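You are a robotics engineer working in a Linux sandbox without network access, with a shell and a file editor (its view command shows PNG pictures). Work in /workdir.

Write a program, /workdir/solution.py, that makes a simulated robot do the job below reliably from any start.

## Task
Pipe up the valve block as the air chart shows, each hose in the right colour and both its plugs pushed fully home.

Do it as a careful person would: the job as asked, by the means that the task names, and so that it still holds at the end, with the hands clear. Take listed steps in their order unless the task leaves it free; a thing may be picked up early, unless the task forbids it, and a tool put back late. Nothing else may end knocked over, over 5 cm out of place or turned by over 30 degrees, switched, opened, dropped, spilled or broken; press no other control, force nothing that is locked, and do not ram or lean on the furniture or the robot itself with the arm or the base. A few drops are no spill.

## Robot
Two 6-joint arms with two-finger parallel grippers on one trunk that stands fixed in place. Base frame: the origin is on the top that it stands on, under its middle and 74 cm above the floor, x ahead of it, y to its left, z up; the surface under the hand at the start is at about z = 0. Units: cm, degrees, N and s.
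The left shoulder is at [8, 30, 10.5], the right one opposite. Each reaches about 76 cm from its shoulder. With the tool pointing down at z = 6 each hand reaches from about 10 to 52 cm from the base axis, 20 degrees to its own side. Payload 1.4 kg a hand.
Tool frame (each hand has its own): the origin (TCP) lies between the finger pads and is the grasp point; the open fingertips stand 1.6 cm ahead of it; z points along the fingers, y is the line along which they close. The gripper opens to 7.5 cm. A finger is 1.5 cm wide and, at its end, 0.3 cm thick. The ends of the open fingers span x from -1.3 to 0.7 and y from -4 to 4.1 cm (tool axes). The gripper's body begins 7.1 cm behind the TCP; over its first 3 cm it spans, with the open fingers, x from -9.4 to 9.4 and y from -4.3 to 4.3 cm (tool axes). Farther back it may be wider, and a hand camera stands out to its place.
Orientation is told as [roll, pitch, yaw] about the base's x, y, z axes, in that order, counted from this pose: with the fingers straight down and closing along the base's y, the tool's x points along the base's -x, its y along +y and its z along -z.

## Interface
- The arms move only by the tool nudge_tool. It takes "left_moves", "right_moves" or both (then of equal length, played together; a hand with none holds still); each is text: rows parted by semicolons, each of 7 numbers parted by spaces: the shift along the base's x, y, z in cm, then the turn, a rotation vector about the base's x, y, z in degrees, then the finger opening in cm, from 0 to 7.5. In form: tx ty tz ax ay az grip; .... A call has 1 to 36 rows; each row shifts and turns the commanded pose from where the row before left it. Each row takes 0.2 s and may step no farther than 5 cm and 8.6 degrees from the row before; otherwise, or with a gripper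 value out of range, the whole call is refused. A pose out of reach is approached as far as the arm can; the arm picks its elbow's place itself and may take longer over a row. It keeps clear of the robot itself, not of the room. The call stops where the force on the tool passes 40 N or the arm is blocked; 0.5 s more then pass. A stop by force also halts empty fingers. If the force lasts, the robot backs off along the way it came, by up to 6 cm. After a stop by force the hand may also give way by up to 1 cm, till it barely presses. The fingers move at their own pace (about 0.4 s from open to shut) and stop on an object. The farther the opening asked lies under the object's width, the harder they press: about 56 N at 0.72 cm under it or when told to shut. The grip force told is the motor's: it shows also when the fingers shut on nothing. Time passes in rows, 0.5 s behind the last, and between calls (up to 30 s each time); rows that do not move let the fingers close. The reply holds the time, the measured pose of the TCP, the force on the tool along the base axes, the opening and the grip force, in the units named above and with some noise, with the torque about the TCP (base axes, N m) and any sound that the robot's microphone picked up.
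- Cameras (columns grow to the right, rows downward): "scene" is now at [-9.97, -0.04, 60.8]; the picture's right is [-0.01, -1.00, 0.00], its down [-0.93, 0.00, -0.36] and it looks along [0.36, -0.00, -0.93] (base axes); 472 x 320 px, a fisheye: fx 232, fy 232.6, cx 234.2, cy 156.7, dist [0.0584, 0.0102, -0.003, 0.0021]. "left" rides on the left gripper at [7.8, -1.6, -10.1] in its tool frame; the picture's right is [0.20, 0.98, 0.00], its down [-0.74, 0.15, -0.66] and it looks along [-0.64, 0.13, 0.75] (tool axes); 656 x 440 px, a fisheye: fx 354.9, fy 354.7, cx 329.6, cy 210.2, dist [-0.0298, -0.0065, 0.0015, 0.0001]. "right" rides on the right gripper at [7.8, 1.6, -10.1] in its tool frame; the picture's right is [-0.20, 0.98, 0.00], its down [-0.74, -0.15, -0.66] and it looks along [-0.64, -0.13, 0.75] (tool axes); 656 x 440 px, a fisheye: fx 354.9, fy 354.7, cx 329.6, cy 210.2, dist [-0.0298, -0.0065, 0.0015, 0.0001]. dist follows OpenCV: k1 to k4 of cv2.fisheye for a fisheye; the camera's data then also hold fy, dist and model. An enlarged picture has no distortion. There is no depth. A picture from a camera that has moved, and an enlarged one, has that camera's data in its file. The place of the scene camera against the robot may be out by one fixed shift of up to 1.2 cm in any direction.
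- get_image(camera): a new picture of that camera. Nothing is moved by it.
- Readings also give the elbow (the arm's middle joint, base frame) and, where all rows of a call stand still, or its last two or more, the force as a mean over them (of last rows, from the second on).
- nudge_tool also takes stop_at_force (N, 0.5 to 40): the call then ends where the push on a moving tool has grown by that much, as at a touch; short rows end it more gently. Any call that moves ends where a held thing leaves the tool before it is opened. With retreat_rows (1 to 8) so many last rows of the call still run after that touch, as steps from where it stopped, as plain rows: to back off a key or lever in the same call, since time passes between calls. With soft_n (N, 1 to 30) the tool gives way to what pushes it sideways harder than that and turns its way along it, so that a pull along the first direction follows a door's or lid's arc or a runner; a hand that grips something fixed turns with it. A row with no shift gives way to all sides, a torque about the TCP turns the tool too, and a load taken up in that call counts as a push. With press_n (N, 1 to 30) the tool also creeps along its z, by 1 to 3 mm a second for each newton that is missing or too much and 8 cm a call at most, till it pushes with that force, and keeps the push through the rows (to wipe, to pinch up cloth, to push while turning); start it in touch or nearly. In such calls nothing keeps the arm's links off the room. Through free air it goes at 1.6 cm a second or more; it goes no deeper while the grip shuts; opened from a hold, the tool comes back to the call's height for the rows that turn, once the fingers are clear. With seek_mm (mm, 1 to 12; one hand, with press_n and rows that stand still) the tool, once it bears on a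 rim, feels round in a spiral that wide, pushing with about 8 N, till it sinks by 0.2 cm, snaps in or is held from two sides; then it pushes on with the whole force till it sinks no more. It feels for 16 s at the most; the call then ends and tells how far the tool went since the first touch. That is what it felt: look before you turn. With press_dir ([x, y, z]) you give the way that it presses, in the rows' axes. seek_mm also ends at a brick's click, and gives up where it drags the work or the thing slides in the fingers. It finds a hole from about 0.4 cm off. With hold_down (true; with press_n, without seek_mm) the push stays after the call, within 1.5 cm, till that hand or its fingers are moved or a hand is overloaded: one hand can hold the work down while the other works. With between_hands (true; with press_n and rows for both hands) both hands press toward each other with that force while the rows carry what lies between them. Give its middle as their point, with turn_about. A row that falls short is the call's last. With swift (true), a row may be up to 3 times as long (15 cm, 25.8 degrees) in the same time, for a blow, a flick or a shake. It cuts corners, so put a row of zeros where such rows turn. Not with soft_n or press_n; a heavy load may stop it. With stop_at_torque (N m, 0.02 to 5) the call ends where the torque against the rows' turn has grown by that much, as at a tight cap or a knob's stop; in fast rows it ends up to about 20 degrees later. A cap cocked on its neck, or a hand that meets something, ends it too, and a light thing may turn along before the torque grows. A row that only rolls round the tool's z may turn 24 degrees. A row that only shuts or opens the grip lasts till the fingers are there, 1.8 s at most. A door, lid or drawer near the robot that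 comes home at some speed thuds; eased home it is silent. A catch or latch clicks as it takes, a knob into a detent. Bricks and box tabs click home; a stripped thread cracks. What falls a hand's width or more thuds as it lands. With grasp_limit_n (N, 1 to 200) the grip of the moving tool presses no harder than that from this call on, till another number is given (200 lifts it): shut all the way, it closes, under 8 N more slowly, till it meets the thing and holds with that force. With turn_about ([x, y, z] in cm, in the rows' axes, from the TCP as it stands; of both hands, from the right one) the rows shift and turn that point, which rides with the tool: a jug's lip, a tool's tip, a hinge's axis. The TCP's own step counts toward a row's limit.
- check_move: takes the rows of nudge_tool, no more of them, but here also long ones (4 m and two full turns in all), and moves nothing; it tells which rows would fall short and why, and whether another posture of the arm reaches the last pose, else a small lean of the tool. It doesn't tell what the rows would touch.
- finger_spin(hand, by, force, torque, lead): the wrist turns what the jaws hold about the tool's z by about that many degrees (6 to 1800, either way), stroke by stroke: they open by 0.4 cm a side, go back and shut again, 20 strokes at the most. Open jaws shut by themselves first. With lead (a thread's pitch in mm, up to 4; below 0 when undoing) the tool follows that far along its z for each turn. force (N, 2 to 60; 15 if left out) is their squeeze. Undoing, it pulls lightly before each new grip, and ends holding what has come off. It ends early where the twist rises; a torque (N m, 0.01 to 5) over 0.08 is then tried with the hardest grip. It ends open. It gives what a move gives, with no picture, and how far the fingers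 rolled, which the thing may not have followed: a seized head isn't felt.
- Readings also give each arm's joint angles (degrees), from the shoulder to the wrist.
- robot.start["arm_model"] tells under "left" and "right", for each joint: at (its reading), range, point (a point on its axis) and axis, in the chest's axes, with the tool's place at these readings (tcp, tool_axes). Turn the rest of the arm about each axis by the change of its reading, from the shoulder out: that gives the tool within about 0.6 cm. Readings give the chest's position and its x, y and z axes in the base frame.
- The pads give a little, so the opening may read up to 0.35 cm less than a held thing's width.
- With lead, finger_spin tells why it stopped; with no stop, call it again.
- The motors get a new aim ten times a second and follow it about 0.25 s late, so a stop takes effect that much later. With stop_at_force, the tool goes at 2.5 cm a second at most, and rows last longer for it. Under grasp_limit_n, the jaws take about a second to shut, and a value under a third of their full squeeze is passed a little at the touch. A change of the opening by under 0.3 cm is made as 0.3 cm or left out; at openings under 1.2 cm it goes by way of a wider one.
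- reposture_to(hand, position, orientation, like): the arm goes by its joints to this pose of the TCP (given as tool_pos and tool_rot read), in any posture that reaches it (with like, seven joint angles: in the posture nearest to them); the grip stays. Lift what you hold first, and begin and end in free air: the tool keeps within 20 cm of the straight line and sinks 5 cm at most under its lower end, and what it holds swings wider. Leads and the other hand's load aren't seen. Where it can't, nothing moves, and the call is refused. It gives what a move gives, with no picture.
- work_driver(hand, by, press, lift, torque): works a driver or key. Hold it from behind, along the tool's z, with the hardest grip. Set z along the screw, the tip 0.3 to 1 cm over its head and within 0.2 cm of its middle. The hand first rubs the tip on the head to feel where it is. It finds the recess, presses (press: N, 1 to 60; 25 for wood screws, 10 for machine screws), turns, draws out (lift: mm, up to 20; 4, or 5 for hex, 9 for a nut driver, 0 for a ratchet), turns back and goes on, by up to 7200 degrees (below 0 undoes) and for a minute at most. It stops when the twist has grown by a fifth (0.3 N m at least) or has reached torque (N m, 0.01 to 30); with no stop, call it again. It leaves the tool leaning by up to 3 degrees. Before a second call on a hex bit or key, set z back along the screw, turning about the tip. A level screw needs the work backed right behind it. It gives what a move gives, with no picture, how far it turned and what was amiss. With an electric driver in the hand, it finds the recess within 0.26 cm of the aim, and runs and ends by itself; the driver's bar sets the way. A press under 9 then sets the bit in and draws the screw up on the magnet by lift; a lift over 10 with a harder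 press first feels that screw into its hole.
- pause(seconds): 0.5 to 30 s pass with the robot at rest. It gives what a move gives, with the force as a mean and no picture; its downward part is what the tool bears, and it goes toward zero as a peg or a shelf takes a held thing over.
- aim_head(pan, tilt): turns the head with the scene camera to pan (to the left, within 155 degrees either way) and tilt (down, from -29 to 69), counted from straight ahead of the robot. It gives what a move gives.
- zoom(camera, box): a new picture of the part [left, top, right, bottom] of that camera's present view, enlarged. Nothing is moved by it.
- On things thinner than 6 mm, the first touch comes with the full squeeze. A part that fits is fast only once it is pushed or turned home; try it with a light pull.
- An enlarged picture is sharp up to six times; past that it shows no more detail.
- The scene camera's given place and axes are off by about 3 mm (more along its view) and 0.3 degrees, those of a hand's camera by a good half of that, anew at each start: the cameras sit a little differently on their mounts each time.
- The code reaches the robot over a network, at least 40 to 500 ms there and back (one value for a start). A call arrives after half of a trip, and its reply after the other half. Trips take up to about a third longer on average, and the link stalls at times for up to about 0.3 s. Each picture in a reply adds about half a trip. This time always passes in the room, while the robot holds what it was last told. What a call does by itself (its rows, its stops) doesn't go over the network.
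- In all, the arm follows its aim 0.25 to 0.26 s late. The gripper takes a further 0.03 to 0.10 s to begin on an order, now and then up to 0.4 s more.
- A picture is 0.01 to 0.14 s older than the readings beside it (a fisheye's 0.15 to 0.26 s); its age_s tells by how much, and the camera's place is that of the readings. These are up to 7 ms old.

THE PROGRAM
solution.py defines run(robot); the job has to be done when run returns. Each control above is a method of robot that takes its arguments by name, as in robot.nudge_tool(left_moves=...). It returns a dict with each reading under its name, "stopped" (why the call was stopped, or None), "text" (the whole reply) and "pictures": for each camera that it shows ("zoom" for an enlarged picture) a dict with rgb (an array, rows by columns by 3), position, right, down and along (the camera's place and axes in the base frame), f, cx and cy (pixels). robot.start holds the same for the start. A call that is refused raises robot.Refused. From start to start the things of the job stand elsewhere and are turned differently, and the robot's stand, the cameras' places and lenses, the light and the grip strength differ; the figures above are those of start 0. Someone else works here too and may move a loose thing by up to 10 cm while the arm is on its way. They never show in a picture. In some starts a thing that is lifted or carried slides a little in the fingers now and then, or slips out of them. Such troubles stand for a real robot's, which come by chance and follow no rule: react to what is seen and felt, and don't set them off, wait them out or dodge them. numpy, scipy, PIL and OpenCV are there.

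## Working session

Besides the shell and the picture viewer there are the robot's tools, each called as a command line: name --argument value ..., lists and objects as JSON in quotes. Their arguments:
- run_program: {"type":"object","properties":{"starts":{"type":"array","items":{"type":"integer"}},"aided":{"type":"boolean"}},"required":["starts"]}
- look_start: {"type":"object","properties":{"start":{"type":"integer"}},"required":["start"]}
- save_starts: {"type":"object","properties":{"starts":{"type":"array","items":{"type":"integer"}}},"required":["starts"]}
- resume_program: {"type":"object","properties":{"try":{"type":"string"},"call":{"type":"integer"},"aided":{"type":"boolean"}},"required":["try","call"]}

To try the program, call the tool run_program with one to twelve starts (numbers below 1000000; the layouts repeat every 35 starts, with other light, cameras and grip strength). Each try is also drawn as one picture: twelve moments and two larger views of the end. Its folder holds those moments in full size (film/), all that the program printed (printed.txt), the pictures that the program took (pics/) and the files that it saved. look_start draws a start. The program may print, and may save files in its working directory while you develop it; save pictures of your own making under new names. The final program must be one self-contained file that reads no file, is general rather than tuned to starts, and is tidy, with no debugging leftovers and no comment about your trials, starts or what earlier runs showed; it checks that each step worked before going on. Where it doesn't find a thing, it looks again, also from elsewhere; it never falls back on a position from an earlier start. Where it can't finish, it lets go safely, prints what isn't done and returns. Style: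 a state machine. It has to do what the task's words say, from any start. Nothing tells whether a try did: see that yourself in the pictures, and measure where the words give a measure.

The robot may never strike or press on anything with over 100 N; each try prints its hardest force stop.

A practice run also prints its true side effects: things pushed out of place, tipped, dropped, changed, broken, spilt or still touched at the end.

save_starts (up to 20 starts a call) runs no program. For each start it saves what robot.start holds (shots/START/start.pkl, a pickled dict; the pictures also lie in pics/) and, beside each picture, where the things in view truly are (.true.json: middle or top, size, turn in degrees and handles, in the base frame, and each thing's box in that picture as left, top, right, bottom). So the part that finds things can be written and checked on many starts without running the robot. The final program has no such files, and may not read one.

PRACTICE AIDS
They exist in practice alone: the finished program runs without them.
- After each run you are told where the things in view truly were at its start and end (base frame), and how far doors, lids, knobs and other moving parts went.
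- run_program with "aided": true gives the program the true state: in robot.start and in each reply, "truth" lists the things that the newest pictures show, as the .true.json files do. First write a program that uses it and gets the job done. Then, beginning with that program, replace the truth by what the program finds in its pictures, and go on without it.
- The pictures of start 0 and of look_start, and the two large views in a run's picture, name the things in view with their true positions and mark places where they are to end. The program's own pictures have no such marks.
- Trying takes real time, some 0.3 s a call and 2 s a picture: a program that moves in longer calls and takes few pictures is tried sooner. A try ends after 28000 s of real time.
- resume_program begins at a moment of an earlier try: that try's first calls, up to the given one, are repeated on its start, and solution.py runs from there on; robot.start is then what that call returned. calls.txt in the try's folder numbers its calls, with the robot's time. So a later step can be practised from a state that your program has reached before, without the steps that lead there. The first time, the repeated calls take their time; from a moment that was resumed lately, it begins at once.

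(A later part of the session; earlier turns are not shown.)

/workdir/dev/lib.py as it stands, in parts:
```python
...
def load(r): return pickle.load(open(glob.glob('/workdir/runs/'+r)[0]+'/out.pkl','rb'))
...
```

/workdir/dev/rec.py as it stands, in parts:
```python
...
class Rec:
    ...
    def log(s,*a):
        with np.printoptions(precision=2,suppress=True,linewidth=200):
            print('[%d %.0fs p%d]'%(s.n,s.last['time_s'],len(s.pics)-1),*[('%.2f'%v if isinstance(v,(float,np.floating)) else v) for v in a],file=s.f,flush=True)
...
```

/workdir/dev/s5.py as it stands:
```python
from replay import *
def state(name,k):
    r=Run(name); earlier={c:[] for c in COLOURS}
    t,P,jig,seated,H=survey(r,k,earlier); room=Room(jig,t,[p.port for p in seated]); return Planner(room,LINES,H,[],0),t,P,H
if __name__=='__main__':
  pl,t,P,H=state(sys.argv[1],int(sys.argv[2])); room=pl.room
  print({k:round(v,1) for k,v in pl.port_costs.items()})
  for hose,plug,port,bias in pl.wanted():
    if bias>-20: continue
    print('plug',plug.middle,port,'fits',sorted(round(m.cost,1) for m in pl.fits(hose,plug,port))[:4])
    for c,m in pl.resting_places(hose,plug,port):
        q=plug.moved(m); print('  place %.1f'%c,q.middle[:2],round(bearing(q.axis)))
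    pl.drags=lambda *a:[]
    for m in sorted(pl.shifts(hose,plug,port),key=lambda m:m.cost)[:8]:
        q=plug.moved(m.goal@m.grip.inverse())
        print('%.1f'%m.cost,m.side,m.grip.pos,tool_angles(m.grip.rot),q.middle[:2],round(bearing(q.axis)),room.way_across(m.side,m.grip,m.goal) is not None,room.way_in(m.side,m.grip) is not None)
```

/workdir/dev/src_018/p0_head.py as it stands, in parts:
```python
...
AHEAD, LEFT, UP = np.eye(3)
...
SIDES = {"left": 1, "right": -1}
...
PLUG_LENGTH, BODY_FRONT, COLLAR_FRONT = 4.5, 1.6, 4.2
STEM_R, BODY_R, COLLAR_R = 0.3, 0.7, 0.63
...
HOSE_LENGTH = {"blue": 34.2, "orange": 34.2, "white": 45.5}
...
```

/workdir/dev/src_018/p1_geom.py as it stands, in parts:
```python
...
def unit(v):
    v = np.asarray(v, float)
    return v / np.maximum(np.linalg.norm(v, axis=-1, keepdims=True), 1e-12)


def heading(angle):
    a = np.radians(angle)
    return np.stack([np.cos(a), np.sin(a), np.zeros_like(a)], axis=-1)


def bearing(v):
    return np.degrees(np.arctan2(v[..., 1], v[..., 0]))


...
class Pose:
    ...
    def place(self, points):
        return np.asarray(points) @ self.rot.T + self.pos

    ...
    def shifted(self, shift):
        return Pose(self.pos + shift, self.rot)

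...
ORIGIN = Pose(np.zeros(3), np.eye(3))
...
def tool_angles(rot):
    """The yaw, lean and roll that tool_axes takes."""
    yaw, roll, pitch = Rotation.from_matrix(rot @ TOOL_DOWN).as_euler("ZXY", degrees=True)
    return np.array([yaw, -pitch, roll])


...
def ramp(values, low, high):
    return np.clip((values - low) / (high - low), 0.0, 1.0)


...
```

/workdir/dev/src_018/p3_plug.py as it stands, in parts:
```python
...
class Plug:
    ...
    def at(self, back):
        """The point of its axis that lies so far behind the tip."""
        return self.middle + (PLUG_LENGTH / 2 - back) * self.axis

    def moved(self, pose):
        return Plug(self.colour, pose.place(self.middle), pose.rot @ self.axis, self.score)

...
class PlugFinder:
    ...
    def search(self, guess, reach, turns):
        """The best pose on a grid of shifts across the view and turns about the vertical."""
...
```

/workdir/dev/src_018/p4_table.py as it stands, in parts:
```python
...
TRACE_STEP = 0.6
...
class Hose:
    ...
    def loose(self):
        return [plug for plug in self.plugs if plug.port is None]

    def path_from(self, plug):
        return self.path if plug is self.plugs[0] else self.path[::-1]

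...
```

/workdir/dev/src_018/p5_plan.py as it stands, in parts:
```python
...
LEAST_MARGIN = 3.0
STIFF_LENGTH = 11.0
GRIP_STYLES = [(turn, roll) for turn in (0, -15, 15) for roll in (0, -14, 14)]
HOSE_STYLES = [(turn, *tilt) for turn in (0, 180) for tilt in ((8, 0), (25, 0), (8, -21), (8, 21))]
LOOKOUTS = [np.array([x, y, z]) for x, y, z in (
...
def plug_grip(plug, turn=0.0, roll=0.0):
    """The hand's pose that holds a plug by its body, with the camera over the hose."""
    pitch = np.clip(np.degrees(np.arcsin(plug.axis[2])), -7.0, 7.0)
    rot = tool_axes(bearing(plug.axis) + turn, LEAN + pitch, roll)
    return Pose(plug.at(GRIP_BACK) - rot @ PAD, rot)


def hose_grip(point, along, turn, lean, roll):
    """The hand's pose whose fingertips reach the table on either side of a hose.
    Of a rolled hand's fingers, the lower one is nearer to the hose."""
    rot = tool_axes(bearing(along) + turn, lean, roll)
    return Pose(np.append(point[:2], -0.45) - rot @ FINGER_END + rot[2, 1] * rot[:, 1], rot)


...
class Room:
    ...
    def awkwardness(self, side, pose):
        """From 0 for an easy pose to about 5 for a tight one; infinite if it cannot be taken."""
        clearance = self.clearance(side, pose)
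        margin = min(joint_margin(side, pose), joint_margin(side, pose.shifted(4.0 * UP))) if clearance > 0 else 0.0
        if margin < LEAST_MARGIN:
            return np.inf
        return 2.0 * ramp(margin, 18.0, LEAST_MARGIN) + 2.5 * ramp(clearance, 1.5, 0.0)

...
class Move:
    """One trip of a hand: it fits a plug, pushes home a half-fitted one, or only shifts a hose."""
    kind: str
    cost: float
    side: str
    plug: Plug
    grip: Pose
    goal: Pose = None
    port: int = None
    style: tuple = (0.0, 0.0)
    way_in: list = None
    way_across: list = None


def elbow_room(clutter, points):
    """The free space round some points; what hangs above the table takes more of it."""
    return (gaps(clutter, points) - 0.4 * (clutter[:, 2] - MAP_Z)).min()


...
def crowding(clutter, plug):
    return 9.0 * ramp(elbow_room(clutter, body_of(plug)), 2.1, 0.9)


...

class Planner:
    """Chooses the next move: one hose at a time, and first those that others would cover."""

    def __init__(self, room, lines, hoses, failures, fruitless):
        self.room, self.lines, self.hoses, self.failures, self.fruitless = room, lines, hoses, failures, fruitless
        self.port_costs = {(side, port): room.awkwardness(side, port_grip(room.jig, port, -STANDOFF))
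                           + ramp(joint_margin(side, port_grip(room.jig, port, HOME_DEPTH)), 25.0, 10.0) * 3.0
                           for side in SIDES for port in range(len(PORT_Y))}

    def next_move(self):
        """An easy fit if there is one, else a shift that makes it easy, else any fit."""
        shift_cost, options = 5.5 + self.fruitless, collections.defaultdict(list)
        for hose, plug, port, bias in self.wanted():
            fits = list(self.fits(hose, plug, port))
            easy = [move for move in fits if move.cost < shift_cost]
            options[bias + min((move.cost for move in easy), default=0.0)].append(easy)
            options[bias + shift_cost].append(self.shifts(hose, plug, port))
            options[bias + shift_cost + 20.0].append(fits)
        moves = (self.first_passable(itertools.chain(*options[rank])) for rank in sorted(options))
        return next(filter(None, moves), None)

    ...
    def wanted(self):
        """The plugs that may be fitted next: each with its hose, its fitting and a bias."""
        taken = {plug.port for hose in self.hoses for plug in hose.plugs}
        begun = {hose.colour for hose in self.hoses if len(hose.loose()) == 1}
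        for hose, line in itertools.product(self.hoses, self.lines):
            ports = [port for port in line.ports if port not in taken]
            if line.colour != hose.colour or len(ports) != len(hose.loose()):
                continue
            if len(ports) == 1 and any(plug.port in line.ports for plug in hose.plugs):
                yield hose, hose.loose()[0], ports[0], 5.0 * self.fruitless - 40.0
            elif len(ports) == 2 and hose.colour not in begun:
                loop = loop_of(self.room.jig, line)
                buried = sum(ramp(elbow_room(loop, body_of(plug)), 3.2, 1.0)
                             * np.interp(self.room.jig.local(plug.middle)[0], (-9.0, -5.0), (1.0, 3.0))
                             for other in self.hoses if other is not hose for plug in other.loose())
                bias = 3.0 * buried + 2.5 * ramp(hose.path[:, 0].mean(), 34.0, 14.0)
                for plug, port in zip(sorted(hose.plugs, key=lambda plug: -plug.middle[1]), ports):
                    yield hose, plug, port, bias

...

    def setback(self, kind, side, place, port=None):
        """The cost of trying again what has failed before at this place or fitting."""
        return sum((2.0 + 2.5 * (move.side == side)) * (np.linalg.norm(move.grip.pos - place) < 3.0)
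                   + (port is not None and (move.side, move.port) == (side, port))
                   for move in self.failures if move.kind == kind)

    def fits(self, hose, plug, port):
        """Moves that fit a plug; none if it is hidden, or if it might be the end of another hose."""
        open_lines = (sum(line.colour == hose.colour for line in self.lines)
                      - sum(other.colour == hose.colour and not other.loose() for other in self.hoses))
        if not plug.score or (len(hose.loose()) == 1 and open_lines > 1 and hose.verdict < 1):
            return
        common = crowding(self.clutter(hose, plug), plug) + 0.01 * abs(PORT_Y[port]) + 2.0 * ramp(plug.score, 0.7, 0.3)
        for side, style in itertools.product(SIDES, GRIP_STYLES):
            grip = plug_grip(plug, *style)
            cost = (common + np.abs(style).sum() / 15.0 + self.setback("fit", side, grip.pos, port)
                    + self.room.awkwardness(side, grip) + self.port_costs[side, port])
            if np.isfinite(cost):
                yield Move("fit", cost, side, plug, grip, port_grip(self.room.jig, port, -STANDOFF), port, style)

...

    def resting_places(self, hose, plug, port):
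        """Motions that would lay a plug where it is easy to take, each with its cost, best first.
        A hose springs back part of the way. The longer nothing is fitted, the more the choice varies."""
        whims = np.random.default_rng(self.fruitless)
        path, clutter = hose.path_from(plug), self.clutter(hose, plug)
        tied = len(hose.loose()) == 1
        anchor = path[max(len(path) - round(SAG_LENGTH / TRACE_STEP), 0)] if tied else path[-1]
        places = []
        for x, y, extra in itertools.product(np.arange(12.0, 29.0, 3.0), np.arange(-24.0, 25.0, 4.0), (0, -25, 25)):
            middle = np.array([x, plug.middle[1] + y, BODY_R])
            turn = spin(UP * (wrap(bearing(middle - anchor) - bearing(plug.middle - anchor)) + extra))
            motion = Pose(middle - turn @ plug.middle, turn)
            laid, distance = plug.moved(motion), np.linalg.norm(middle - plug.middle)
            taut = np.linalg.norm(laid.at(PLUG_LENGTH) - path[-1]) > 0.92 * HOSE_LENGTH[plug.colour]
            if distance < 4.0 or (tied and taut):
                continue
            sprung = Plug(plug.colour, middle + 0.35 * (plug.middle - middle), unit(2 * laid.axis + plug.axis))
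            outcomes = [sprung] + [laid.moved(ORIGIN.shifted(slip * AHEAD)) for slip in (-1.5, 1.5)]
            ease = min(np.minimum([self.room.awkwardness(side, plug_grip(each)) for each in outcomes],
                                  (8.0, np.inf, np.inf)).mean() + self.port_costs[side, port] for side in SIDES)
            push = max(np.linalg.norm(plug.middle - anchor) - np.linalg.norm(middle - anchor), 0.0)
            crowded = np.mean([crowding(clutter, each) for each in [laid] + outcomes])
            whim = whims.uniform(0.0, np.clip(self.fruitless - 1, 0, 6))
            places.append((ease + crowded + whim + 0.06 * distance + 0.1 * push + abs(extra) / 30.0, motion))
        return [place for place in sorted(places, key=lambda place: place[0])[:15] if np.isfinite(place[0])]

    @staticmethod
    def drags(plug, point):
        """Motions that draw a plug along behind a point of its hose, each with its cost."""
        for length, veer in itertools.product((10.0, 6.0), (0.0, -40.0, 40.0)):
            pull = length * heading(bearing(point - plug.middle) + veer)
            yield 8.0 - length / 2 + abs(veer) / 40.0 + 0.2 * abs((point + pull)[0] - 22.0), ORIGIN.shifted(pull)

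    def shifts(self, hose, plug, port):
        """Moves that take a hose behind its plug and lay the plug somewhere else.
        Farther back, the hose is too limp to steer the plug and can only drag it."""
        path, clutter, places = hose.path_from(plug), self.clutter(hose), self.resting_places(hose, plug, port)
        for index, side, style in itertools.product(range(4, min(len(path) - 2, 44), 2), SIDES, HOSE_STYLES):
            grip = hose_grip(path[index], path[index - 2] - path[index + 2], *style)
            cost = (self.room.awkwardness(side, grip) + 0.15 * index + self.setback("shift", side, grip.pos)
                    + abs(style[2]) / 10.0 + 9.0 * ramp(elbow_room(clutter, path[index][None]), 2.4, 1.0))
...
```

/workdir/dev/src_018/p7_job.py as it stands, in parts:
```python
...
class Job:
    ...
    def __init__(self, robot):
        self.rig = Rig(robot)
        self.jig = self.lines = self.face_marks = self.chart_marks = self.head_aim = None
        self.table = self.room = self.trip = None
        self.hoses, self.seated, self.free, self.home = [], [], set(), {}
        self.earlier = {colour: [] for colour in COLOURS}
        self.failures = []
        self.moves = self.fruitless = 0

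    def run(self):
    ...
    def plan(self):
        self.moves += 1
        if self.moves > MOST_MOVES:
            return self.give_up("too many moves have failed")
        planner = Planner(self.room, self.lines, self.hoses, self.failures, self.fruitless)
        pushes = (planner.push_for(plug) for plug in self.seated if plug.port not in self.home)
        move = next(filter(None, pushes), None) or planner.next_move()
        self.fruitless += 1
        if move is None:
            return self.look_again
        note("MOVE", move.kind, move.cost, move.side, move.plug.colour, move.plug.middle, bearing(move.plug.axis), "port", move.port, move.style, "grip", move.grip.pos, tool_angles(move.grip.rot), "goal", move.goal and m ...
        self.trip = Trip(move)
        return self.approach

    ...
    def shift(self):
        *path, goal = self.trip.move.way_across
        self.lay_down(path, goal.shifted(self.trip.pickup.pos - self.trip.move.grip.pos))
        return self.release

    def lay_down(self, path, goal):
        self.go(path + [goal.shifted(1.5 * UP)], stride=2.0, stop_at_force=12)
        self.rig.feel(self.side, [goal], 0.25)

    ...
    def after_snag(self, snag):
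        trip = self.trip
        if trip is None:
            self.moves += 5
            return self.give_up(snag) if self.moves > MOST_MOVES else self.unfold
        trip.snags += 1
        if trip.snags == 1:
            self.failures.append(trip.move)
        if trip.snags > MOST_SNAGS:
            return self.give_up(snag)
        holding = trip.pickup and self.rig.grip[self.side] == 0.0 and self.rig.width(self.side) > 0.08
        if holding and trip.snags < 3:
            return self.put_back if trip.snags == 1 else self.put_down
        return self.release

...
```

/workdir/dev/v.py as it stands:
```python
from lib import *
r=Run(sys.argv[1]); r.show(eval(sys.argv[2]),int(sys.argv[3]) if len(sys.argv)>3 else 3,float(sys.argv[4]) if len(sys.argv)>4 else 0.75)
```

View /workdir/pics/m.png

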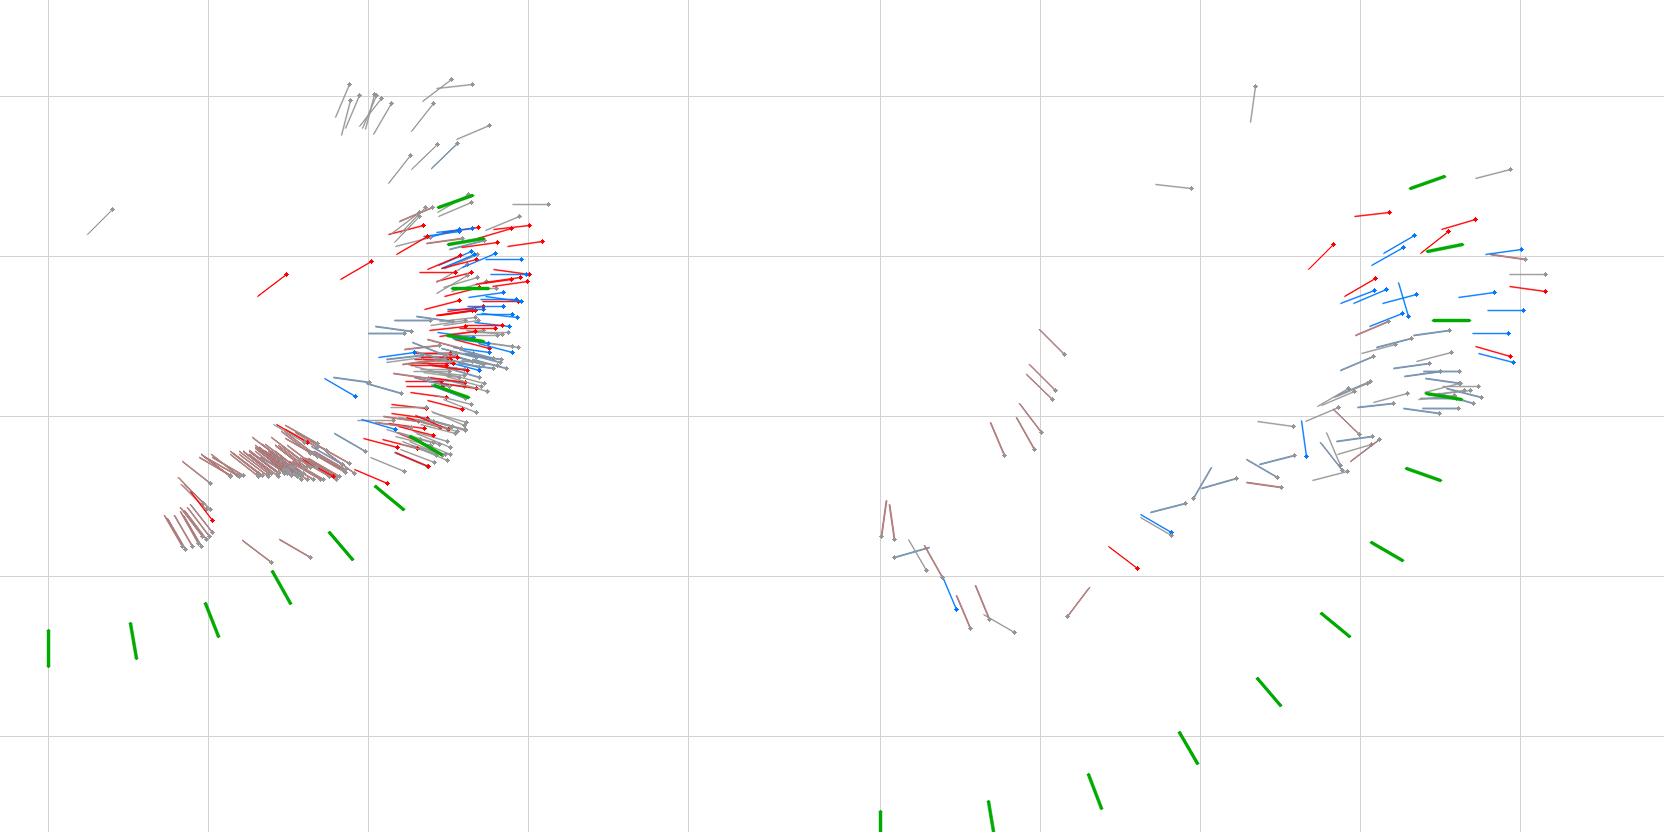

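```bash
cd /workdir/dev; python - <<'E'
import re
p='src/p5_plan.py'; s=open(p).read()
s=s.replace("STIFF_LENGTH = 11.0\n","STIFF_LENGTH = 8.5\nBEND_R = 9.0\n")
s=s.replace("for tilt in ((8, 0), (25, 0), (8, -21), (8, 21))]","for tilt in ((8, 0), (22, 0), (36, 0), (8, -21), (8, 21))]")
s=s.replace("""    style: tuple = (0.0, 0.0)
    way_in""","""    style: tuple = (0.0, 0.0)
    laid: Plug = None
    way_in""")
s=s.replace('''class Planner:
''','''def tied_plug(seat, bend, slack):
    """Where the free plug lies if a hose leaves its fitting, bends by an angle and runs straight on."""
    length, out, arc = HOSE_LENGTH[seat.colour], bearing(-seat.axis), np.radians(abs(bend))
    corner = seat.at(PLUG_LENGTH + 0.1 * length) + 2 * BEND_R * np.sin(arc / 2) * heading(out + bend / 2)
    middle = corner + (0.9 * length + 1.5 - BEND_R * arc - slack) * heading(out + bend)
    return Plug(seat.colour, np.append(middle[:2], BODY_R), heading(out + bend))


def layings(plug, other):
    """Ways to lay down one plug of a hose, each with where it may spring to and a cost of its own."""
    if other.port is not None:
        for bend, slack in itertools.product(range(-110, 111, 5), (0.0, 4.0, 8.0)):
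            yield tied_plug(other, bend, slack), tied_plug(other, 0.94 * bend, 0.4 * slack), 0.25 * slack
        return
    for x, y, extra in itertools.product(np.arange(12.0, 29.0, 3.0), np.arange(-24.0, 25.0, 4.0), (0, -25, 25)):
        middle = np.array([x, plug.middle[1] + y, BODY_R])
        before, after = plug.middle - other.middle, middle - other.middle
        laid = Plug(plug.colour, middle, heading(bearing(plug.axis) + bearing(after) - bearing(before) + extra))
        sprung = Plug(plug.colour, middle + 0.35 * (before - after), unit(2 * laid.axis + plug.axis))
        yield laid, sprung, 0.1 * max(np.linalg.norm(before) - np.linalg.norm(after), 0.0) + abs(extra) / 30.0


class Planner:
''')
s=s.replace('''    def __init__(self, room, lines, hoses, failures, fruitless):
        self.room, self.lines, self.hoses, self.failures, self.fruitless = room, lines, hoses, failures, fruitless
''','''    def __init__(self, room, lines, hoses, history):
        self.room, self.lines, self.hoses, self.history = room, lines, hoses, history
''')
s=s.replace("5.5 + self.fruitless","5.5 + self.history.fruitless").replace("5.0 * self.fruitless","5.0 * self.history.fruitless")
a=s.index("    def setback(self"); b=s.index("    def fits(self")
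s=s[:a]+s[b:]
s=s.replace('''def elbow_room(clutter''','''class History:
    """The moves so far, so that what did not work is not simply tried again."""

    def __init__(self):
        self.failed, self.shifts = [], []
        self.moves = self.fruitless = 0

    def setback(self, kind, side, place, port=None):
        """The cost of trying again what has failed before at this place or fitting."""
        return sum((2.0 + 2.5 * (move.side == side)) * (np.linalg.norm(move.grip.pos - place) < 3.0)
                   + (port is not None and (move.side, move.port) == (side, port))
                   for move in self.failed if move.kind == kind)

    def staleness(self, plug, laid):
        """The cost of sending a plug the same way again from the same place."""
        return sum(5.0 * ramp(np.linalg.norm(move.laid.middle - laid.middle), 10.0, 3.0) for move in self.shifts
                   if move.plug.colour == plug.colour and np.linalg.norm(move.plug.middle - plug.middle) < 4.0)


def elbow_room(clutter''')
s=s.replace("self.setback(","self.history.setback(")
a=s.index("    def resting_places(")
s=s[:a]+'''    def resting_places(self, hose, plug, port):
        """Places where a plug would be easy to take, each with its cost, best first.
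        The longer nothing is fitted, the more the choice varies."""
        whims, clutter, places = np.random.default_rng(self.history.moves), self.clutter(hose, plug), []
        for laid, sprung, cost in layings(plug, next(other for other in hose.plugs if other is not plug)):
            distance = np.linalg.norm(laid.middle - plug.middle)
            outcomes = [sprung] + [laid.moved(ORIGIN.shifted(slip * AHEAD)) for slip in (-1.5, 1.5)]
            cost += min(np.minimum([self.room.awkwardness(side, plug_grip(each)) for each in outcomes],
                                   (8.0, np.inf, np.inf)).mean() + self.port_costs[side, port] for side in SIDES)
            cost += np.mean([crowding(clutter, each) for each in [laid] + outcomes]) + 0.06 * distance
            cost += self.history.staleness(plug, laid) + whims.uniform(0.0, np.clip(self.history.fruitless - 2, 0, 4))
            if distance > 4.0 and np.isfinite(cost):
                places.append((cost, laid))
        return sorted(places, key=lambda place: place[0])[:18]

    def drags(self, plug, point):
        """Pulls on a point of a hose that draw its plug along, each with its cost."""
        for length, veer in itertools.product((10.0, 6.0), (0.0, -40.0, 40.0)):
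            pull = ORIGIN.shifted(length * heading(bearing(point - plug.middle) + veer))
            cost = 12.0 - length / 2 + abs(veer) / 40.0 + 0.2 * abs(pull.place(point)[0] - 22.0)
            yield cost + self.history.staleness(plug, plug.moved(pull)), pull

    def shifts(self, hose, plug, port):
        """Moves that take a hose behind its plug and lay the plug somewhere else.
        Far back, the hose is too limp to steer the plug well and can only drag it."""
        path, clutter, places = hose.path_from(plug), self.clutter(hose), self.resting_places(hose, plug, port)
        for index, side, style in itertools.product(range(4, min(len(path) - 2, 44), 2), SIDES, HOSE_STYLES):
            point, back = path[index], (index + 1) * TRACE_STEP
            grip = hose_grip(point, path[index - 2] - path[index + 2], *style)
            common = (self.room.awkwardness(side, grip) + 0.25 * back + self.history.setback("shift", side, grip.pos)
                      + abs(style[1]) / 30.0 + abs(style[2]) / 10.0 + 9.0 * ramp(elbow_room(clutter, point[None]), 2.4, 1.0))
            if point[2] > 1.5 or not np.isfinite(common):
                continue
            ways = [(cost + 0.6 * max(back - STIFF_LENGTH, 0.0), laid, hose_grip(laid.at(PLUG_LENGTH + back), laid.axis, *style))
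                    for cost, laid in places]
            ways += [(cost, plug.moved(pull), pull @ grip) for cost, pull in self.drags(plug, point)]
            tether = len(path) * TRACE_STEP - back - 2.0 if len(hose.loose()) == 1 else np.inf
            goals = ((cost + 0.5 * self.room.awkwardness(side, goal.shifted(0.9 * UP)), laid, goal.shifted(0.9 * UP))
                     for cost, laid, goal in ways if np.linalg.norm(goal.pos - path[-1]) < tether)
            for cost, laid, goal in sorted(goals, key=lambda way: way[0])[:2]:
                if np.isfinite(cost):
                    yield Move("shift", common + cost, side, plug, grip, goal, laid=laid)
'''
open(p,'w').write(s)
p='src/p7_job.py'; s=open(p).read()
s=s.replace('''        self.failures = []
        self.moves = self.fruitless = 0
''','''        self.history = History()
''').replace("self.moves","self.history.moves").replace("self.failures, self.fruitless)","self.history)").replace("self.fruitless","self.history.fruitless").replace("self.failures.append","self.history.failed.append")
s=s.replace('''        self.lay_down(path, goal.shifted(self.trip.pickup.pos - self.trip.move.grip.pos))
''','''        self.history.shifts.append(self.trip.move)
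        self.lay_down(path, goal.shifted(self.trip.pickup.pos - self.trip.move.grip.pos))
''')
s=s.replace('''"goal", move.goal and move.goal.pos)''','''"goal", move.goal and move.goal.pos, "laid", move.laid and move.laid.middle)''')
open(p,'w').write(s)
E
sed -i 's/LINES,H,\[\],0)/LINES,H,History())/' replay.py s5.py
cat > s11.py <<'E'
from s5 import *
def job(a):
    name,k=a; pl,t,P,H=state(name,k); t0=time.time(); m=pl.next_move()
    if not m: return '%s %d NONE'%a
    o='%s %2d %s %.1f %s %s (%.0f,%.0f,%.0f)'%(name,k,m.kind,m.cost,m.side,m.plug.colour,*m.plug.middle[:2],bearing(m.plug.axis))
    if m.kind=='shift': o+=' s %.1f %s -> (%.0f,%.0f,%.0f) %s'%(np.linalg.norm((m.grip.pos-m.plug.middle)[:2]),tool_angles(m.grip.rot).round(),*m.laid.middle[:2],bearing(m.laid.axis),'drag' if m.laid.score else '')
    return o+' %.1fs'%(time.time()-t0)
if __name__=='__main__':
    import multiprocessing as mp
    if sys.argv[1]=='tied':
        A=[]; seen=[]
        for w in pickle.load(open('tied.pkl','rb')):
            key=np.r_[w['P']['middle'],w['O']['middle'],5*w['P']['axis']]
            if any(np.abs(key-k).max()<2.5 for k in seen): continue
            seen.append(key); A.append((w['name'],w['k']))
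    else: A=eval(sys.argv[1])
    with mp.Pool(2) as pool:
        for o in pool.imap(job,A): print(o,flush=True)
E
OMP_NUM_THREADS=1 timeout 570 python s11.py tied
```

```text
016_start1  1 shift 1.8 left blue (21,33,98) s 5.5 [90.  8.  0.] -> (29,30,70)  1.5s
016_start1  4 shift 4.6 right blue (17,34,98) s 11.1 [98. 36.  0.] -> (26,35,80)  1.0s
016_start1  7 shift 6.0 right orange (17,-31,-105) s 9.2 [78.  8.  0.] -> (27,-30,-75)  1.5s
016_start1 10 shift 10.4 left orange (23,10,90) s 4.7 [-87.   8.   0.] -> (18,9,105)  2.2s
016_start10  7 shift 2.3 left orange (28,20,68) s 5.9 [-117.    8.    0.] -> (12,18,120)  1.8s
016_start11  5 shift 5.1 left orange (13,-33,-105) s 9.9 [-112.   36.    0.] -> (26,-35,-80)  0.9s
016_start11  6 shift 8.4 right orange (18,-34,-98) s 16.5 [77.  8.  0.] -> (26,-35,-80)  1.3s
016_start11 18 shift 3.7 right blue (14,30,112) s 7.4 [111.  36.   0.] -> (28,30,70)  1.2s
016_start12  5 shift 4.7 left white (20,-35,-75) s 10.4 [-75.  36.   0.] -> (28,-31,-75)  1.1s
016_start12 12 shift 2.7 left blue (35,2,-38) s 5.7 [-36.  36.   0.] -> (23,-1,-90)  1.5s
016_start12 15 fit 0.0 left blue (21,0,-83) 0.0s
016_start12 19 fit 0.0 left blue (15,2,-98) 0.0s
016_start12 24 fit 0.0 left blue (18,0,-98) 0.0s
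016_start12 55 shift 6.6 right blue (14,34,112) s 12.2 [114.  36.   0.] -> (25,36,85)  0.8s
016_start13 10 shift 5.2 left blue (15,-3,-90) s 12.5 [-120.    8.    0.] -> (17,-8,-105)  1.6s
016_start13 15 shift 9.9 left orange (12,-27,-112) s 5.1 [-108.   36.    0.] -> (16,-18,-112) drag 1.4s
016_start3  6 shift 4.3 right orange (18,-37,-98) s 12.1 [65.  8.  0.] -> (25,-35,-80)  0.9s
016_start3  9 shift 9.3 left blue (19,-9,-90) s 16.5 [-114.    8.    0.] -> (12,-7,-120)  1.7s
016_start3 10 shift 10.3 left blue (18,-6,-83) s 18.4 [-123.    8.    0.] -> (12,-7,-120)  1.6s
016_start3 15 shift 7.6 left white (13,-31,-75) s 15.0 [-106.   36.    0.] -> (24,-38,-85)  0.9s
016_start3 16 shift 5.2 left white (15,-35,-98) s 10.3 [-91.  36.   0.] -> (-8,-18,-155)  1.0s
016_start4  1 shift 11.4 right orange (27,-34,-67) s 17.8 [95.  8.  0.] -> (26,-24,-67) drag 1.4s
016_start4  3 shift 10.8 right orange (25,-32,-67) s 17.3 [89.  8.  0.] -> (27,-27,-70)  1.6s
016_start4 10 shift 2.5 right blue (31,-5,-38) s 7.0 [135.   8.   0.] -> (18,-9,-105)  1.9s
016_start6 11 shift 5.5 left white (20,-32,-67) s 6.9 [-66.  36.   0.] -> (27,-28,-70)  2.5s
016_start6 15 shift 12.7 right blue (32,-9,-67) s 4.8 [111.   8.   0.] -> (17,-8,-105)  1.2s
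016_start7  7 shift 2.5 left blue (18,7,-83) s 9.3 [-92.   8.   0.] -> (22,4,-90)  1.5s
016_start7 10 shift 6.0 right white (11,-24,-75) s 8.6 [99.  8. 21.] -> (28,-31,-75)  1.0s
016_start7 11 shift 3.6 left white (18,-31,-90) s 9.2 [-86.  36.   0.] -> (30,-30,-70)  1.2s
016_start8  5 shift 5.6 left orange (12,-14,-98) s 8.7 [-87.   8.   0.] -> (18,-14,-89)  6.0s
016_start8 12 shift 2.6 left blue (27,8,-90) s 9.2 [-90.   8.   0.] -> (22,13,-90)  1.5s
016_start9  3 shift 10.2 left blue (35,3,-83) s 14.5 [-57.  36.   0.] -> (25,3,-80)  1.0s
016_start9  4 shift 5.2 left blue (32,4,-45) s 8.1 [-49.   8.   0.] -> (25,3,-80)  1.5s
016_start9  7 shift 4.2 right orange (36,1,23) s 11.0 [32. 22.  0.] -> (24,9,85)  1.5s
016_start9 10 shift 3.7 right orange (34,8,30) s 9.7 [38. 22.  0.] -> (17,13,105)  1.7s
016_start9 13 shift 5.7 right white (35,-19,-8) s 12.7 [-30.   8.   0.] -> (30,-31,-70)  1.5s
017_start0  5 shift 3.0 left orange (28,14,60) s 9.8 [-114.    8.    0.] -> (18,14,100)  1.7s
017_start14 14 shift 2.5 right white (19,-23,-75) s 4.8 [108.   8.   0.] -> (30,-26,-70)  1.3s
017_start15  5 shift 2.1 right white (29,-19,-98) s 4.5 [84.  8.  0.] -> (26,-37,-80)  2.0s
017_start16  7 shift 3.6 left blue (6,1,-120) s 10.4 [-140.    8.    0.] -> (-0,12,-171)  1.4s
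017_start17  3 shift 11.4 left orange (15,5,90) s 4.7 [-81.   8.   0.] -> (28,8,70)  2.0s
017_start17 11 shift 1.7 left blue (23,-10,-75) s 4.4 [-72.   8.   0.] -> (12,-7,-120)  2.2s
017_start17 17 shift 6.9 left white (16,-38,-105) s 12.3 [-93.  36.   0.] -> (24,-38,-85)  1.2s
017_start18 17 fit 0.1 left blue (13,-7,-105) 0.0s
017_start18 23 fit 0.1 left blue (11,-4,-112) 0.0s
017_start19  5 shift 3.1 right orange (35,3,38) s 5.6 [36. 36.  0.] -> (16,8,110)  1.7s
017_start19 12 shift 1.3 left white (24,8,90) s 5.0 [-93.   8.   0.] -> (24,4,85)  2.4s
017_start2  3 shift 7.5 left orange (18,9,90) s 14.1 [-75.   8.   0.] -> (12,7,120)  2.0s
017_start2 11 shift 7.4 left white (16,-29,-60) s 14.9 [-98.  36.   0.] -> (23,-37,-85)  1.2s
017_start46  8 shift 6.7 left orange (16,-30,-105) s 5.1 [-98.  36.   0.] -> (26,-30,-70)  1.3s
017_start46 11 shift 8.3 right orange (21,-33,-98) s 16.5 [82.  8.  0.] -> (27,-34,-75)  1.6s
017_start46 13 shift 10.8 right orange (20,-31,-98) s 5.8 [96.  8.  0.] -> (27,-34,-75)  1.5s
018_start18  6 shift 4.2 left orange (10,-26,-120) s 6.6 [-114.   36.    0.] -> (-1,-13,-170)  1.2s
018_start18 22 shift 2.9 left blue (27,12,45) s 7.0 [-120.    8.    0.] -> (27,35,70)  3.3s
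018_start18 26 shift 12.1 left white (1,-8,-120) s 18.0 [-139.   36.    0.] -> (23,-37,-85)  0.8s
018_start18 27 shift 7.6 left white (5,1,-105) s 12.3 [-120.   36.    0.] -> (23,-37,-85)  1.4s
018_start18 28 shift 4.9 left white (2,12,-142) s 5.5 [-139.   36.    0.] -> (-9,17,155)  1.0s
018_start18 29 shift 5.9 left white (9,20,-150) s 13.3 [9. 8. 0.] -> (-8,20,150)  0.8s
018_start35  5 shift 2.1 left orange (27,11,75) s 7.1 [-114.    8.    0.] -> (19,14,100)  1.8s
018_start35 15 shift 1.8 left white (31,11,75) s 6.0 [-114.    8.    0.] -> (24,8,85)  2.1s
018_start38  6 shift 4.0 left orange (12,-28,-120) s 6.5 [-117.   36.    0.] -> (-2,-12,-175)  1.4s
018_start38 13 shift 7.0 right white (10,-23,-75) s 8.6 [104.   8.  21.] -> (23,-38,-85)  0.9s
018_start46  6 shift 3.4 right orange (11,-23,-120) s 9.7 [49.  8.  0.] -> (27,-34,-75)  1.6s
018_start46 30 shift 3.0 right orange (11,-20,-120) s 7.4 [60.  8.  0.] -> (25,-35,-80)  3.0s
018_start46 31 shift 3.6 right blue (14,30,112) s 7.9 [108.  36.   0.] -> (28,30,70)  3.3s
018_start47  3 shift 1.4 left orange (27,5,45) s 4.8 [-127.    8.    0.] -> (22,8,90)  2.1s
018_start47  4 shift 7.7 left orange (18,6,82) s 4.7 [-90.   8.   0.] -> (22,8,90)  2.0s
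018_start48  5 shift 3.6 left blue (17,32,98) s 10.5 [-78.   8.   0.] -> (27,30,70)  1.4s
018_start48  9 shift 4.1 right blue (11,26,120) s 6.5 [123.  36.   0.] -> (-1,13,170)  1.4s
018_start48 13 shift 9.7 left orange (16,-28,-98) s 5.6 [-93.  36.  -0.] -> (18,-18,-98) drag 2.0s
018_start51  9 shift 1.7 left blue (27,-6,-53) s 4.5 [-48.   8.   0.] -> (15,-8,-110)  2.1s
018_start51 15 shift 6.8 right white (12,-26,-75) s 10.6 [100.   8.  21.] -> (23,-38,-85)  1.2s
018_start51 16 shift 5.4 right white (9,-20,-75) s 6.2 [102.   8.  21.] -> (23,-38,-85)  0.7s
018_start51 18 shift 4.3 left white (11,-29,-158) s 8.3 [-92.  36.   0.] -> (-9,-18,-155)  1.5s
018_start51 22 shift 3.2 left white (11,-25,-120) s 5.6 [-117.   36.    0.] -> (-9,-18,-155)  1.5s
018_start51 25 shift 2.9 left white (7,-19,-120) s 5.7 [-116.   36.    0.] -> (-9,-18,-155)  1.3s
018_start51 32 shift 6.7 left white (5,2,150) s 8.9 [-142.   36.    0.] -> (25,-33,-80)  1.6s
018_start51 34 shift 7.0 left white (2,6,158) s 9.5 [-149.   36.    0.] -> (25,-33,-80)  1.2s
018_start51 35 shift 4.7 right white (7,-1,172) s 8.6 [51.  8.  0.] -> (23,-38,-85)  1.5s
018_start51 38 shift 2.9 right white (12,-8,-158) s 4.5 [28.  8.  0.] -> (23,-38,-85)  1.8s
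018_start51 40 shift 2.7 right white (15,-11,-135) s 4.4 [43.  8.  0.] -> (23,-38,-85)  1.9s
018_start51 43 shift 2.9 right white (18,-12,-135) s 5.9 [70.  8.  0.] -> (23,-38,-85)  1.9s
018_start76 15 shift 10.4 right blue (36,-7,-53) s 11.7 [120.   8.   0.] -> (18,-8,-105)  1.4s
018_start81 25 shift 10.5 right orange (27,-33,-67) s 4.4 [-71.   8.   0.] -> (23,-36,-85)  1.6s
```

```bash
cd /workdir/dev; python - <<'E'
p='src/p5_plan.py'; s=open(p).read()
s=s.replace("if distance > 4.0 and np.isfinite(cost):","if distance > 4.0 and laid.middle[0] > 10.0 and np.isfinite(cost):")
open(p,'w').write(s)
E
cat > s12.py <<'E'
import glob,re
W=[]
for d in sorted(glob.glob('/workdir/runs/018_*')):
    L=open(d+'/log.txt').read().split('\n')
    mv=[i for i,l in enumerate(L) if 'MOVE' in l]+[len(L)]
    for a,b in zip(mv,mv[1:]):
        if 'MOVE shift' not in L[a]: continue
        seg=L[a:b]; off=next((x.split('offset')[1] for x in seg if ' offset' in x),'')
        k=next((i for i,x in enumerate(seg) if 'STATE shift' in x),None); w=re.search(r' w ([\d.]+)',seg[k-1]).group(1) if k else '-'
        sn=next((x.split('SNAG')[1][:50] for x in seg if 'SNAG' in x),''); nxt='PUSH' if b<len(L) and 'MOVE push' in L[b] else ''
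        ang=re.search(r'grip (\[[^]]*\]) (\[[^]]*\])',L[a]); W.append(w)
        if sn or nxt or (w!='-' and float(w)>0.6) or float(off.split()[-1])<0.65: print(d[14:],L[a].split(']')[0],L[a].split()[5:8],ang.group(1),ang.group(2),off,'w',w,sn,nxt)
print(sorted(W))
E
python s12.py
```

```text
018_start18 [637 1285s p260 ['3.06', 'left', 'blue'] [22.31  7.18  1.18] [-119.95    8.      0.  ]  [-0.32 -0.45 -0.  ] 0.55 w 0.12  
018_start18 [775 1552s p317 ['8.58', 'left', 'white'] [13.11  8.15  1.18] [-155.95    8.      0.  ]  [0.51 0.59 0.  ] 0.60 w 0.36  
018_start18 [832 1698s p338 ['7.78', 'left', 'white'] [20.42 25.57  1.13] [ 9.05 25.    0.  ]  [ 0.84 -1.23  0.  ] 0.82 w 0.33  PUSH
018_start18 [897 1827s p364 ['16.64', 'left', 'white'] [30.46 11.31  1.2 ] [-123.25    8.     21.  ]  [-0.21 -0.23 -0.  ] 0.58 w 0.30  
018_start18 [916 1877s p371 ['7.68', 'left', 'white'] [31.69 13.8   1.2 ] [-106.45    8.     21.  ]  [ 0.03 -3.06  0.  ] 0.40 w -  the hose is not where it was  
018_start18 [928 1906s p378 ['12.00', 'left', 'white'] [31.65 13.85  1.2 ] [-109.45    8.     21.  ]  [-0.51 -0.5  -0.  ] 0.37 w -  the hose is not where it was  
018_start18 [940 1935s p385 ['16.06', 'left', 'white'] [31.87 14.47  1.2 ] [-110.95    8.     21.  ]  [-1.24 -3.27 -0.  ] 0.32 w -  the hose is not where it was  
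018_start18 [952 1964s p392 ['17.78', 'right', 'white'] [28.33  6.96  1.13] [35.44 25.    0.  ]  [1.04 0.23 0.  ] 0.67 w 0.45  stopped in row 8 (right hand): the force on the t PUSH
018_start18 [1006 2068s p413 ['27.38', 'left', 'white'] [33.05 12.77  1.2 ] [-109.45    8.     21.  ]  [0.08 0.19 0.  ] 0.38 w -  the hose is not where it was  
018_start18 [1018 2097s p420 ['31.88', 'left', 'white'] [33.05 12.77  1.2 ] [-109.45    8.     21.  ]  [0.1  0.25 0.  ] 0.38 w -  the hose is not where it was  
018_start18 [1030 2125s p427 ['36.44', 'left', 'white'] [33.07 12.71  1.2 ] [-109.45    8.     21.  ]  [0.1  0.23 0.  ] 0.39 w -  the hose is not where it was  
018_start18 [1042 2154s p434 ['40.77', 'left', 'white'] [32.99 12.68  1.2 ] [-109.45    8.     21.  ]  [0.2  0.16 0.  ] 0.38 w -  the hose is not where it was  
018_start18 [1054 2183s p441 ['45.38', 'left', 'white'] [33.05 12.77  1.2 ] [-109.45    8.     21.  ]  [0.12 0.25 0.  ] 0.38 w -  the hose is not where it was  
018_start18 [1066 2213s p448 ['49.88', 'left', 'white'] [33.05 12.77  1.2 ] [-109.45    8.     21.  ]  [0.09 0.25 0.  ] 0.38 w -  the hose is not where it was  
018_start18 [1078 2242s p455 ['54.38', 'left', 'white'] [33.05 12.77  1.2 ] [-109.45    8.     21.  ]  [0.12 0.18 0.  ] 0.38 w -  the hose is not where it was  
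018_start18 [1090 2271s p462 ['59.92', 'left', 'white'] [32.74 11.52  1.2 ] [-109.45    8.     21.  ]  [-0.08  0.37  0.  ] 0.56 w 0.33  
018_start35 [453 773s p201 ['4.60', 'right', 'white'] [ 22.77 -14.68   1.18] [66.  8.  0.]  [-0.25  1.33  0.  ] 0.61 w 0.32  
018_start35 [510 930s p222 ['2.48', 'right', 'white'] [ 16.8  -15.12   1.18] [84.  8.  0.]  [-0.49  1.31  0.  ] 0.56 w 0.41  
018_start35 [576 1068s p249 ['1.50', 'left', 'white'] [28.85  5.15  1.18] [-113.5    8.     0. ]  [-1.6 -1.7 -0. ] 0.52 w 0.32  
018_start38 [510 1006s p219 ['9.31', 'right', 'white'] [ 10.43 -11.89   1.18] [75.46  8.    0.  ]  [-0.91  0.79  0.  ] 0.59 w 0.36  
018_start38 [529 1060s p226 ['5.83', 'right', 'white'] [  7.29 -13.32   1.2 ] [103.96   8.    21.  ]  [-0.91  1.08  0.  ] 0.52 w 0.38  
018_start46 [852 1762s p347 ['4.13', 'left', 'orange'] [ 13.82 -17.97   1.13] [-120.04   25.      0.  ]  [-2.19 -3.45 -0.  ] 0.64 w 0.38  
018_start46 [1004 2181s p403 ['4.14', 'left', 'orange'] [ 13.92 -17.94   1.13] [-120.04   25.      0.  ]  [-2.22 -3.4  -0.  ] 0.63 w 0.38  
018_start46 [1080 2394s p431 ['4.20', 'left', 'orange'] [ 14.08 -18.38   1.13] [-120.04   25.      0.  ]  [-2.14 -3.41 -0.  ] 0.62 w 0.38  
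018_start46 [1118 2500s p445 ['4.23', 'left', 'orange'] [ 13.79 -16.59   1.13] [-120.04   25.      0.  ]  [-2.17 -3.44 -0.  ] 0.64 w 0.38  
018_start46 [1175 2654s p466 ['4.29', 'left', 'orange'] [ 13.59 -14.85   1.13] [-120.04   25.      0.  ]  [-2.04 -3.35 -0.  ] 0.63 w 0.38  
018_start46 [1251 2860s p494 ['4.20', 'left', 'orange'] [ 12.66 -13.6    1.13] [-126.04   25.      0.  ]  [-2.39 -3.14 -0.  ] 0.62 w 0.38  
018_start46 [1270 2910s p501 ['4.24', 'left', 'orange'] [ 11.01 -14.13   1.13] [-138.04   25.      0.  ]  [-2.4 -2.5 -0. ] 0.64 w 0.38  
018_start47 [533 836s p229 ['0.94', 'left', 'blue'] [21.66 -4.91  1.18] [-65.82   8.     0.  ]  [ 0.67 -2.56  0.  ] 0.55 w 0.29  
018_start48 [443 744s p194 ['4.53', 'left', 'blue'] [17.44 15.02  1.18] [-59.92   8.     0.  ]  [ 1.12 -3.28  0.  ] 0.61 w 0.30  
018_start48 [558 960s p242 ['6.40', 'left', 'orange'] [ 16.88 -17.34   1.13] [-130.42   25.      0.  ]  [-1.29 -3.45 -0.  ] 0.64 w 0.32  
018_start51 [446 795s p194 ['2.28', 'left', 'white'] [18.17 20.9   1.18] [-87.   8.   0.]  [ 0.85 -1.6   0.  ] 0.51 w 0.37  
018_start51 [534 992s p228 ['6.02', 'right', 'white'] [  9.98 -14.75   1.2 ] [98.98  8.   21.  ]  [0.14 0.48 0.  ] 0.44 w -  the hose is not where it was  
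018_start51 [546 1022s p235 ['8.68', 'right', 'white'] [  9.82 -11.2    1.18] [80.98  8.    0.  ]  [0.26 1.59 0.  ] 0.62 w 0.34  
018_start51 [565 1072s p242 ['8.16', 'right', 'white'] [ 6.83 -6.46  1.2 ] [80.98  8.   21.  ]  [0.1  1.59 0.  ] 0.61 w 0.40  
018_start51 [584 1125s p249 ['5.80', 'right', 'white'] [ 18.77 -22.16   1.18] [94.47  8.    0.  ]  [-0.91  0.23  0.  ] 0.29 w -  the hose is not where it was  
018_start51 [672 1360s p284 ['4.67', 'left', 'white'] [ 13.72 -19.69   1.13] [-102.02   25.      0.  ]  [ 0.6  -0.25  0.  ] 0.59 w 0.38  
018_start51 [691 1413s p291 ['8.08', 'right', 'white'] [ 10.1  -11.66   1.18] [86.98  8.    0.  ]  [0.23 1.25 0.  ] 0.58 w 0.35  
018_start51 [710 1462s p298 ['8.23', 'right', 'white'] [ 10.36 -10.73   1.2 ] [94.49  8.   21.  ]  [-0.51  1.7   0.  ] 0.39 w -  the hose is not where it was  
018_start51 [760 1599s p319 ['7.31', 'left', 'white'] [12.62 10.58  1.18] [-156.02    8.      0.  ]  [-0.79 -0.81 -0.  ] 0.56 w 0.30  
018_start51 [779 1654s p326 ['9.25', 'left', 'white'] [14.05  9.91  1.18] [-166.52    8.      0.  ]  [ 0.22 -0.05  0.  ] 0.57 w 0.30  
018_start51 [798 1711s p333 ['13.78', 'left', 'white'] [25.7   8.95  1.18] [-66.02   8.     0.  ]  [ 0.61 -0.1   0.  ] 0.53 w 0.62  stopped in row 8 (left hand): the force on the to PUSH
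018_start51 [852 1826s p354 ['15.66', 'left', 'white'] [26.79  5.95  1.13] [-77.06  25.     0.  ]  [ 0.32 -0.62  0.  ] 0.52 w 0.38  stopped in row 13 (left hand): the force on the t 
018_start51 [872 1877s p361 ['3.58', 'left', 'white'] [14.07  1.78  1.13] [-130.51   25.      0.  ]  [1.1  0.12 0.  ] 0.54 w 0.27  
018_start51 [891 1930s p368 ['4.71', 'left', 'white'] [13.98  3.63  1.13] [-132.02   25.      0.  ]  [1.1  0.13 0.  ] 0.49 w 0.30  
018_start51 [910 1983s p375 ['5.19', 'left', 'white'] [11.88  6.14  1.13] [-144.02   25.      0.  ]  [ 0.85 -0.07  0.  ] 0.59 w 0.26  
018_start51 [929 2037s p382 ['4.15', 'left', 'white'] [15.88  1.67  1.18] [-118.51    8.      0.  ]  [1.06 0.21 0.  ] 0.51 w 0.38  
018_start51 [948 2090s p389 ['5.58', 'left', 'white'] [12.06  5.73  1.13] [-142.51   25.      0.  ]  [1.3  0.22 0.  ] 0.58 w 0.30  
018_start51 [967 2143s p396 ['4.26', 'left', 'white'] [14.55  1.07  1.13] [-138.02   25.      0.  ]  [1.55 0.71 0.  ] 0.59 w 0.29  
018_start51 [1005 2246s p410 ['4.19', 'left', 'white'] [16.33 -7.68  1.18] [-142.52    8.      0.  ]  [ 0.38 -0.41  0.  ] 0.57 w 0.34  
018_start51 [1043 2348s p424 ['4.20', 'left', 'white'] [16.89 -7.96  1.18] [-139.52    8.      0.  ]  [ 0.22 -0.79  0.  ] 0.61 w 0.29  
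018_start76 [596 978s p256 ['12.89', 'right', 'blue'] [28.88  5.8   1.18] [121.41   8.     0.  ]  [-1.81  1.47  0.  ] 0.78 w 0.38  stopped in row 9 (right hand): the force on the t 
018_start76 [616 1025s p263 ['9.44', 'right', 'blue'] [29.18  2.66  1.18] [119.9   8.    0. ]  [-2.02  2.62  0.  ] 0.50 w 0.34  
018_start81 [435 785s p182 ['4.36', 'left', 'orange'] [ 14.79 -18.27   1.13] [-120.17   25.      0.  ]  [-0.68 -1.12 -0.  ] 0.64 w 0.36  
018_start81 [778 1463s p320 ['9.91', 'right', 'orange'] [ 25.61 -28.56   1.18] [-70.67   8.     0.  ]  [0.09 0.49 0.  ] 0.57 w 0.40  
018_start81 [797 1506s p327 ['2.05', 'right', 'orange'] [ 23.65 -25.2    1.18] [-87.17   8.     0.  ]  [ 0.24 -0.45  0.  ] 0.58 w 0.36  
018_start82 [156 270s p71 ['0.97', 'left', 'orange'] [23.83  2.39  1.18] [-129.17    8.      0.  ]  [ 0.08 -2.3   0.  ] 0.64 w 0.35  
['-', '-', '-', '-', '-', '-', '-', '-', '-', '-', '-', '-', '-', '0.12', '0.26', '0.27', '0.27', '0.27', '0.28', '0.29', '0.29', '0.29', '0.29', '0.29', '0.29', '0.30', '0.30', '0.30', '0.30', '0.30', '0.30', '0.30', '0.30', '0.30', '0.30', '0.30', '0.30', '0.30', '0.30', '0.31', '0.32', '0.32', '0.32', '0.32', '0.32', '0.32', '0.32', '0.32', '0.32', '0.33', '0.33', '0.33', '0.33', '0.33', '0.33', '0.33', '0.33', '0.33', '0.33', '0.33', '0.33', '0.33', '0.33', '0.33', '0.33', '0.33', '0.33', '0.33', '0.33', '0.34', '0.34', '0.34', '0.34', '0.34', '0.34', '0.34', '0.35', '0.35', '0.35', '0.35', '0.35', '0.35', '0.35', '0.35', '0.35', '0.35', '0.35', '0.35', '0.35', '0.35', '0.35', '0.35', '0.35', '0.35', '0.35', '0.35', '0.35', '0.35', '0.35', '0.35', '0.35', '0.35', '0.35', '0.35', '0.35', '0.35', '0.35', '0.36', '0.36', '0.36', '0.36', '0.36', '0.36', '0.36', '0.36', '0.36', '0.36', '0.36', '0.36', '0.36', '0.36', '0.36', '0.36', '0.36',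 '0.36', '0.36', '0.36', '0.36', '0.37', '0.37', '0.38', '0.38', '0.38', '0.38', '0.38', '0.38', '0.38', '0.38', '0.38', '0.38', '0.38', '0.38', '0.38', '0.38', '0.38', '0.38', '0.38', '0.38', '0.38', '0.38', '0.38', '0.38', '0.38', '0.38', '0.38', '0.38', '0.38', '0.38', '0.38', '0.38', '0.38', '0.38', '0.38', '0.38', '0.39', '0.40', '0.40', '0.40', '0.41', '0.45', '0.62']
```

```bash
cd /workdir/dev; cat o4.py; python v.py 018_start51 "[229,250,299,195]" 2 1
```

```text
from replay import *
vec=lambda s:np.array([float(x) for x in s.split()]); ims=[]
for name,pp in [('017_start14',194),('017_start18',195),('017_start38',260),('017_start41',187),('017_start47',75),('016_start12',122),('017_start16',126),('017_start18',150)]:
    d='/workdir/runs/'+name; L=open(d+'/log.txt').read().split('\n'); pn=lambda l:int(l.split()[2][1:-1]); r=Run(name)
    for i,l in enumerate(L):
        if 'MOVE' in l: mv=l; k=next(k for k,v in enumerate(r.surveys) if v['pic']==pn(l))
        if '] offset' in l and pn(l)==pp:
            m=re.search(r'grip \[([^]]*)\] \[([^]]*)\]',mv); g=vec(m.group(1))
            v=r.surveys[k]; P=[r.pic(j) for j in range(v['pic']-2,v['pic']+1)]
            t=TableMap(P,np.array([22,2,0]),23,64); f=FakeRig(); f.reading=r.pics[v['pic']]['read']; t.blank(f.outline())
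            near=TableMap([r.pic(pp)],g,7.0,7.0); a=t.at(near.points)
            f=lambda x:np.clip(255*(x[...,[1,3,0]]+x[...,2:3]),0,255).astype(np.uint8)
            ims+= [u8(mosaic([r.pic(pp)],near.points)),f(near.layers),f(a)]
mont([cv2.resize(i,None,fx=2,fy=2) for i in ims],6)
```

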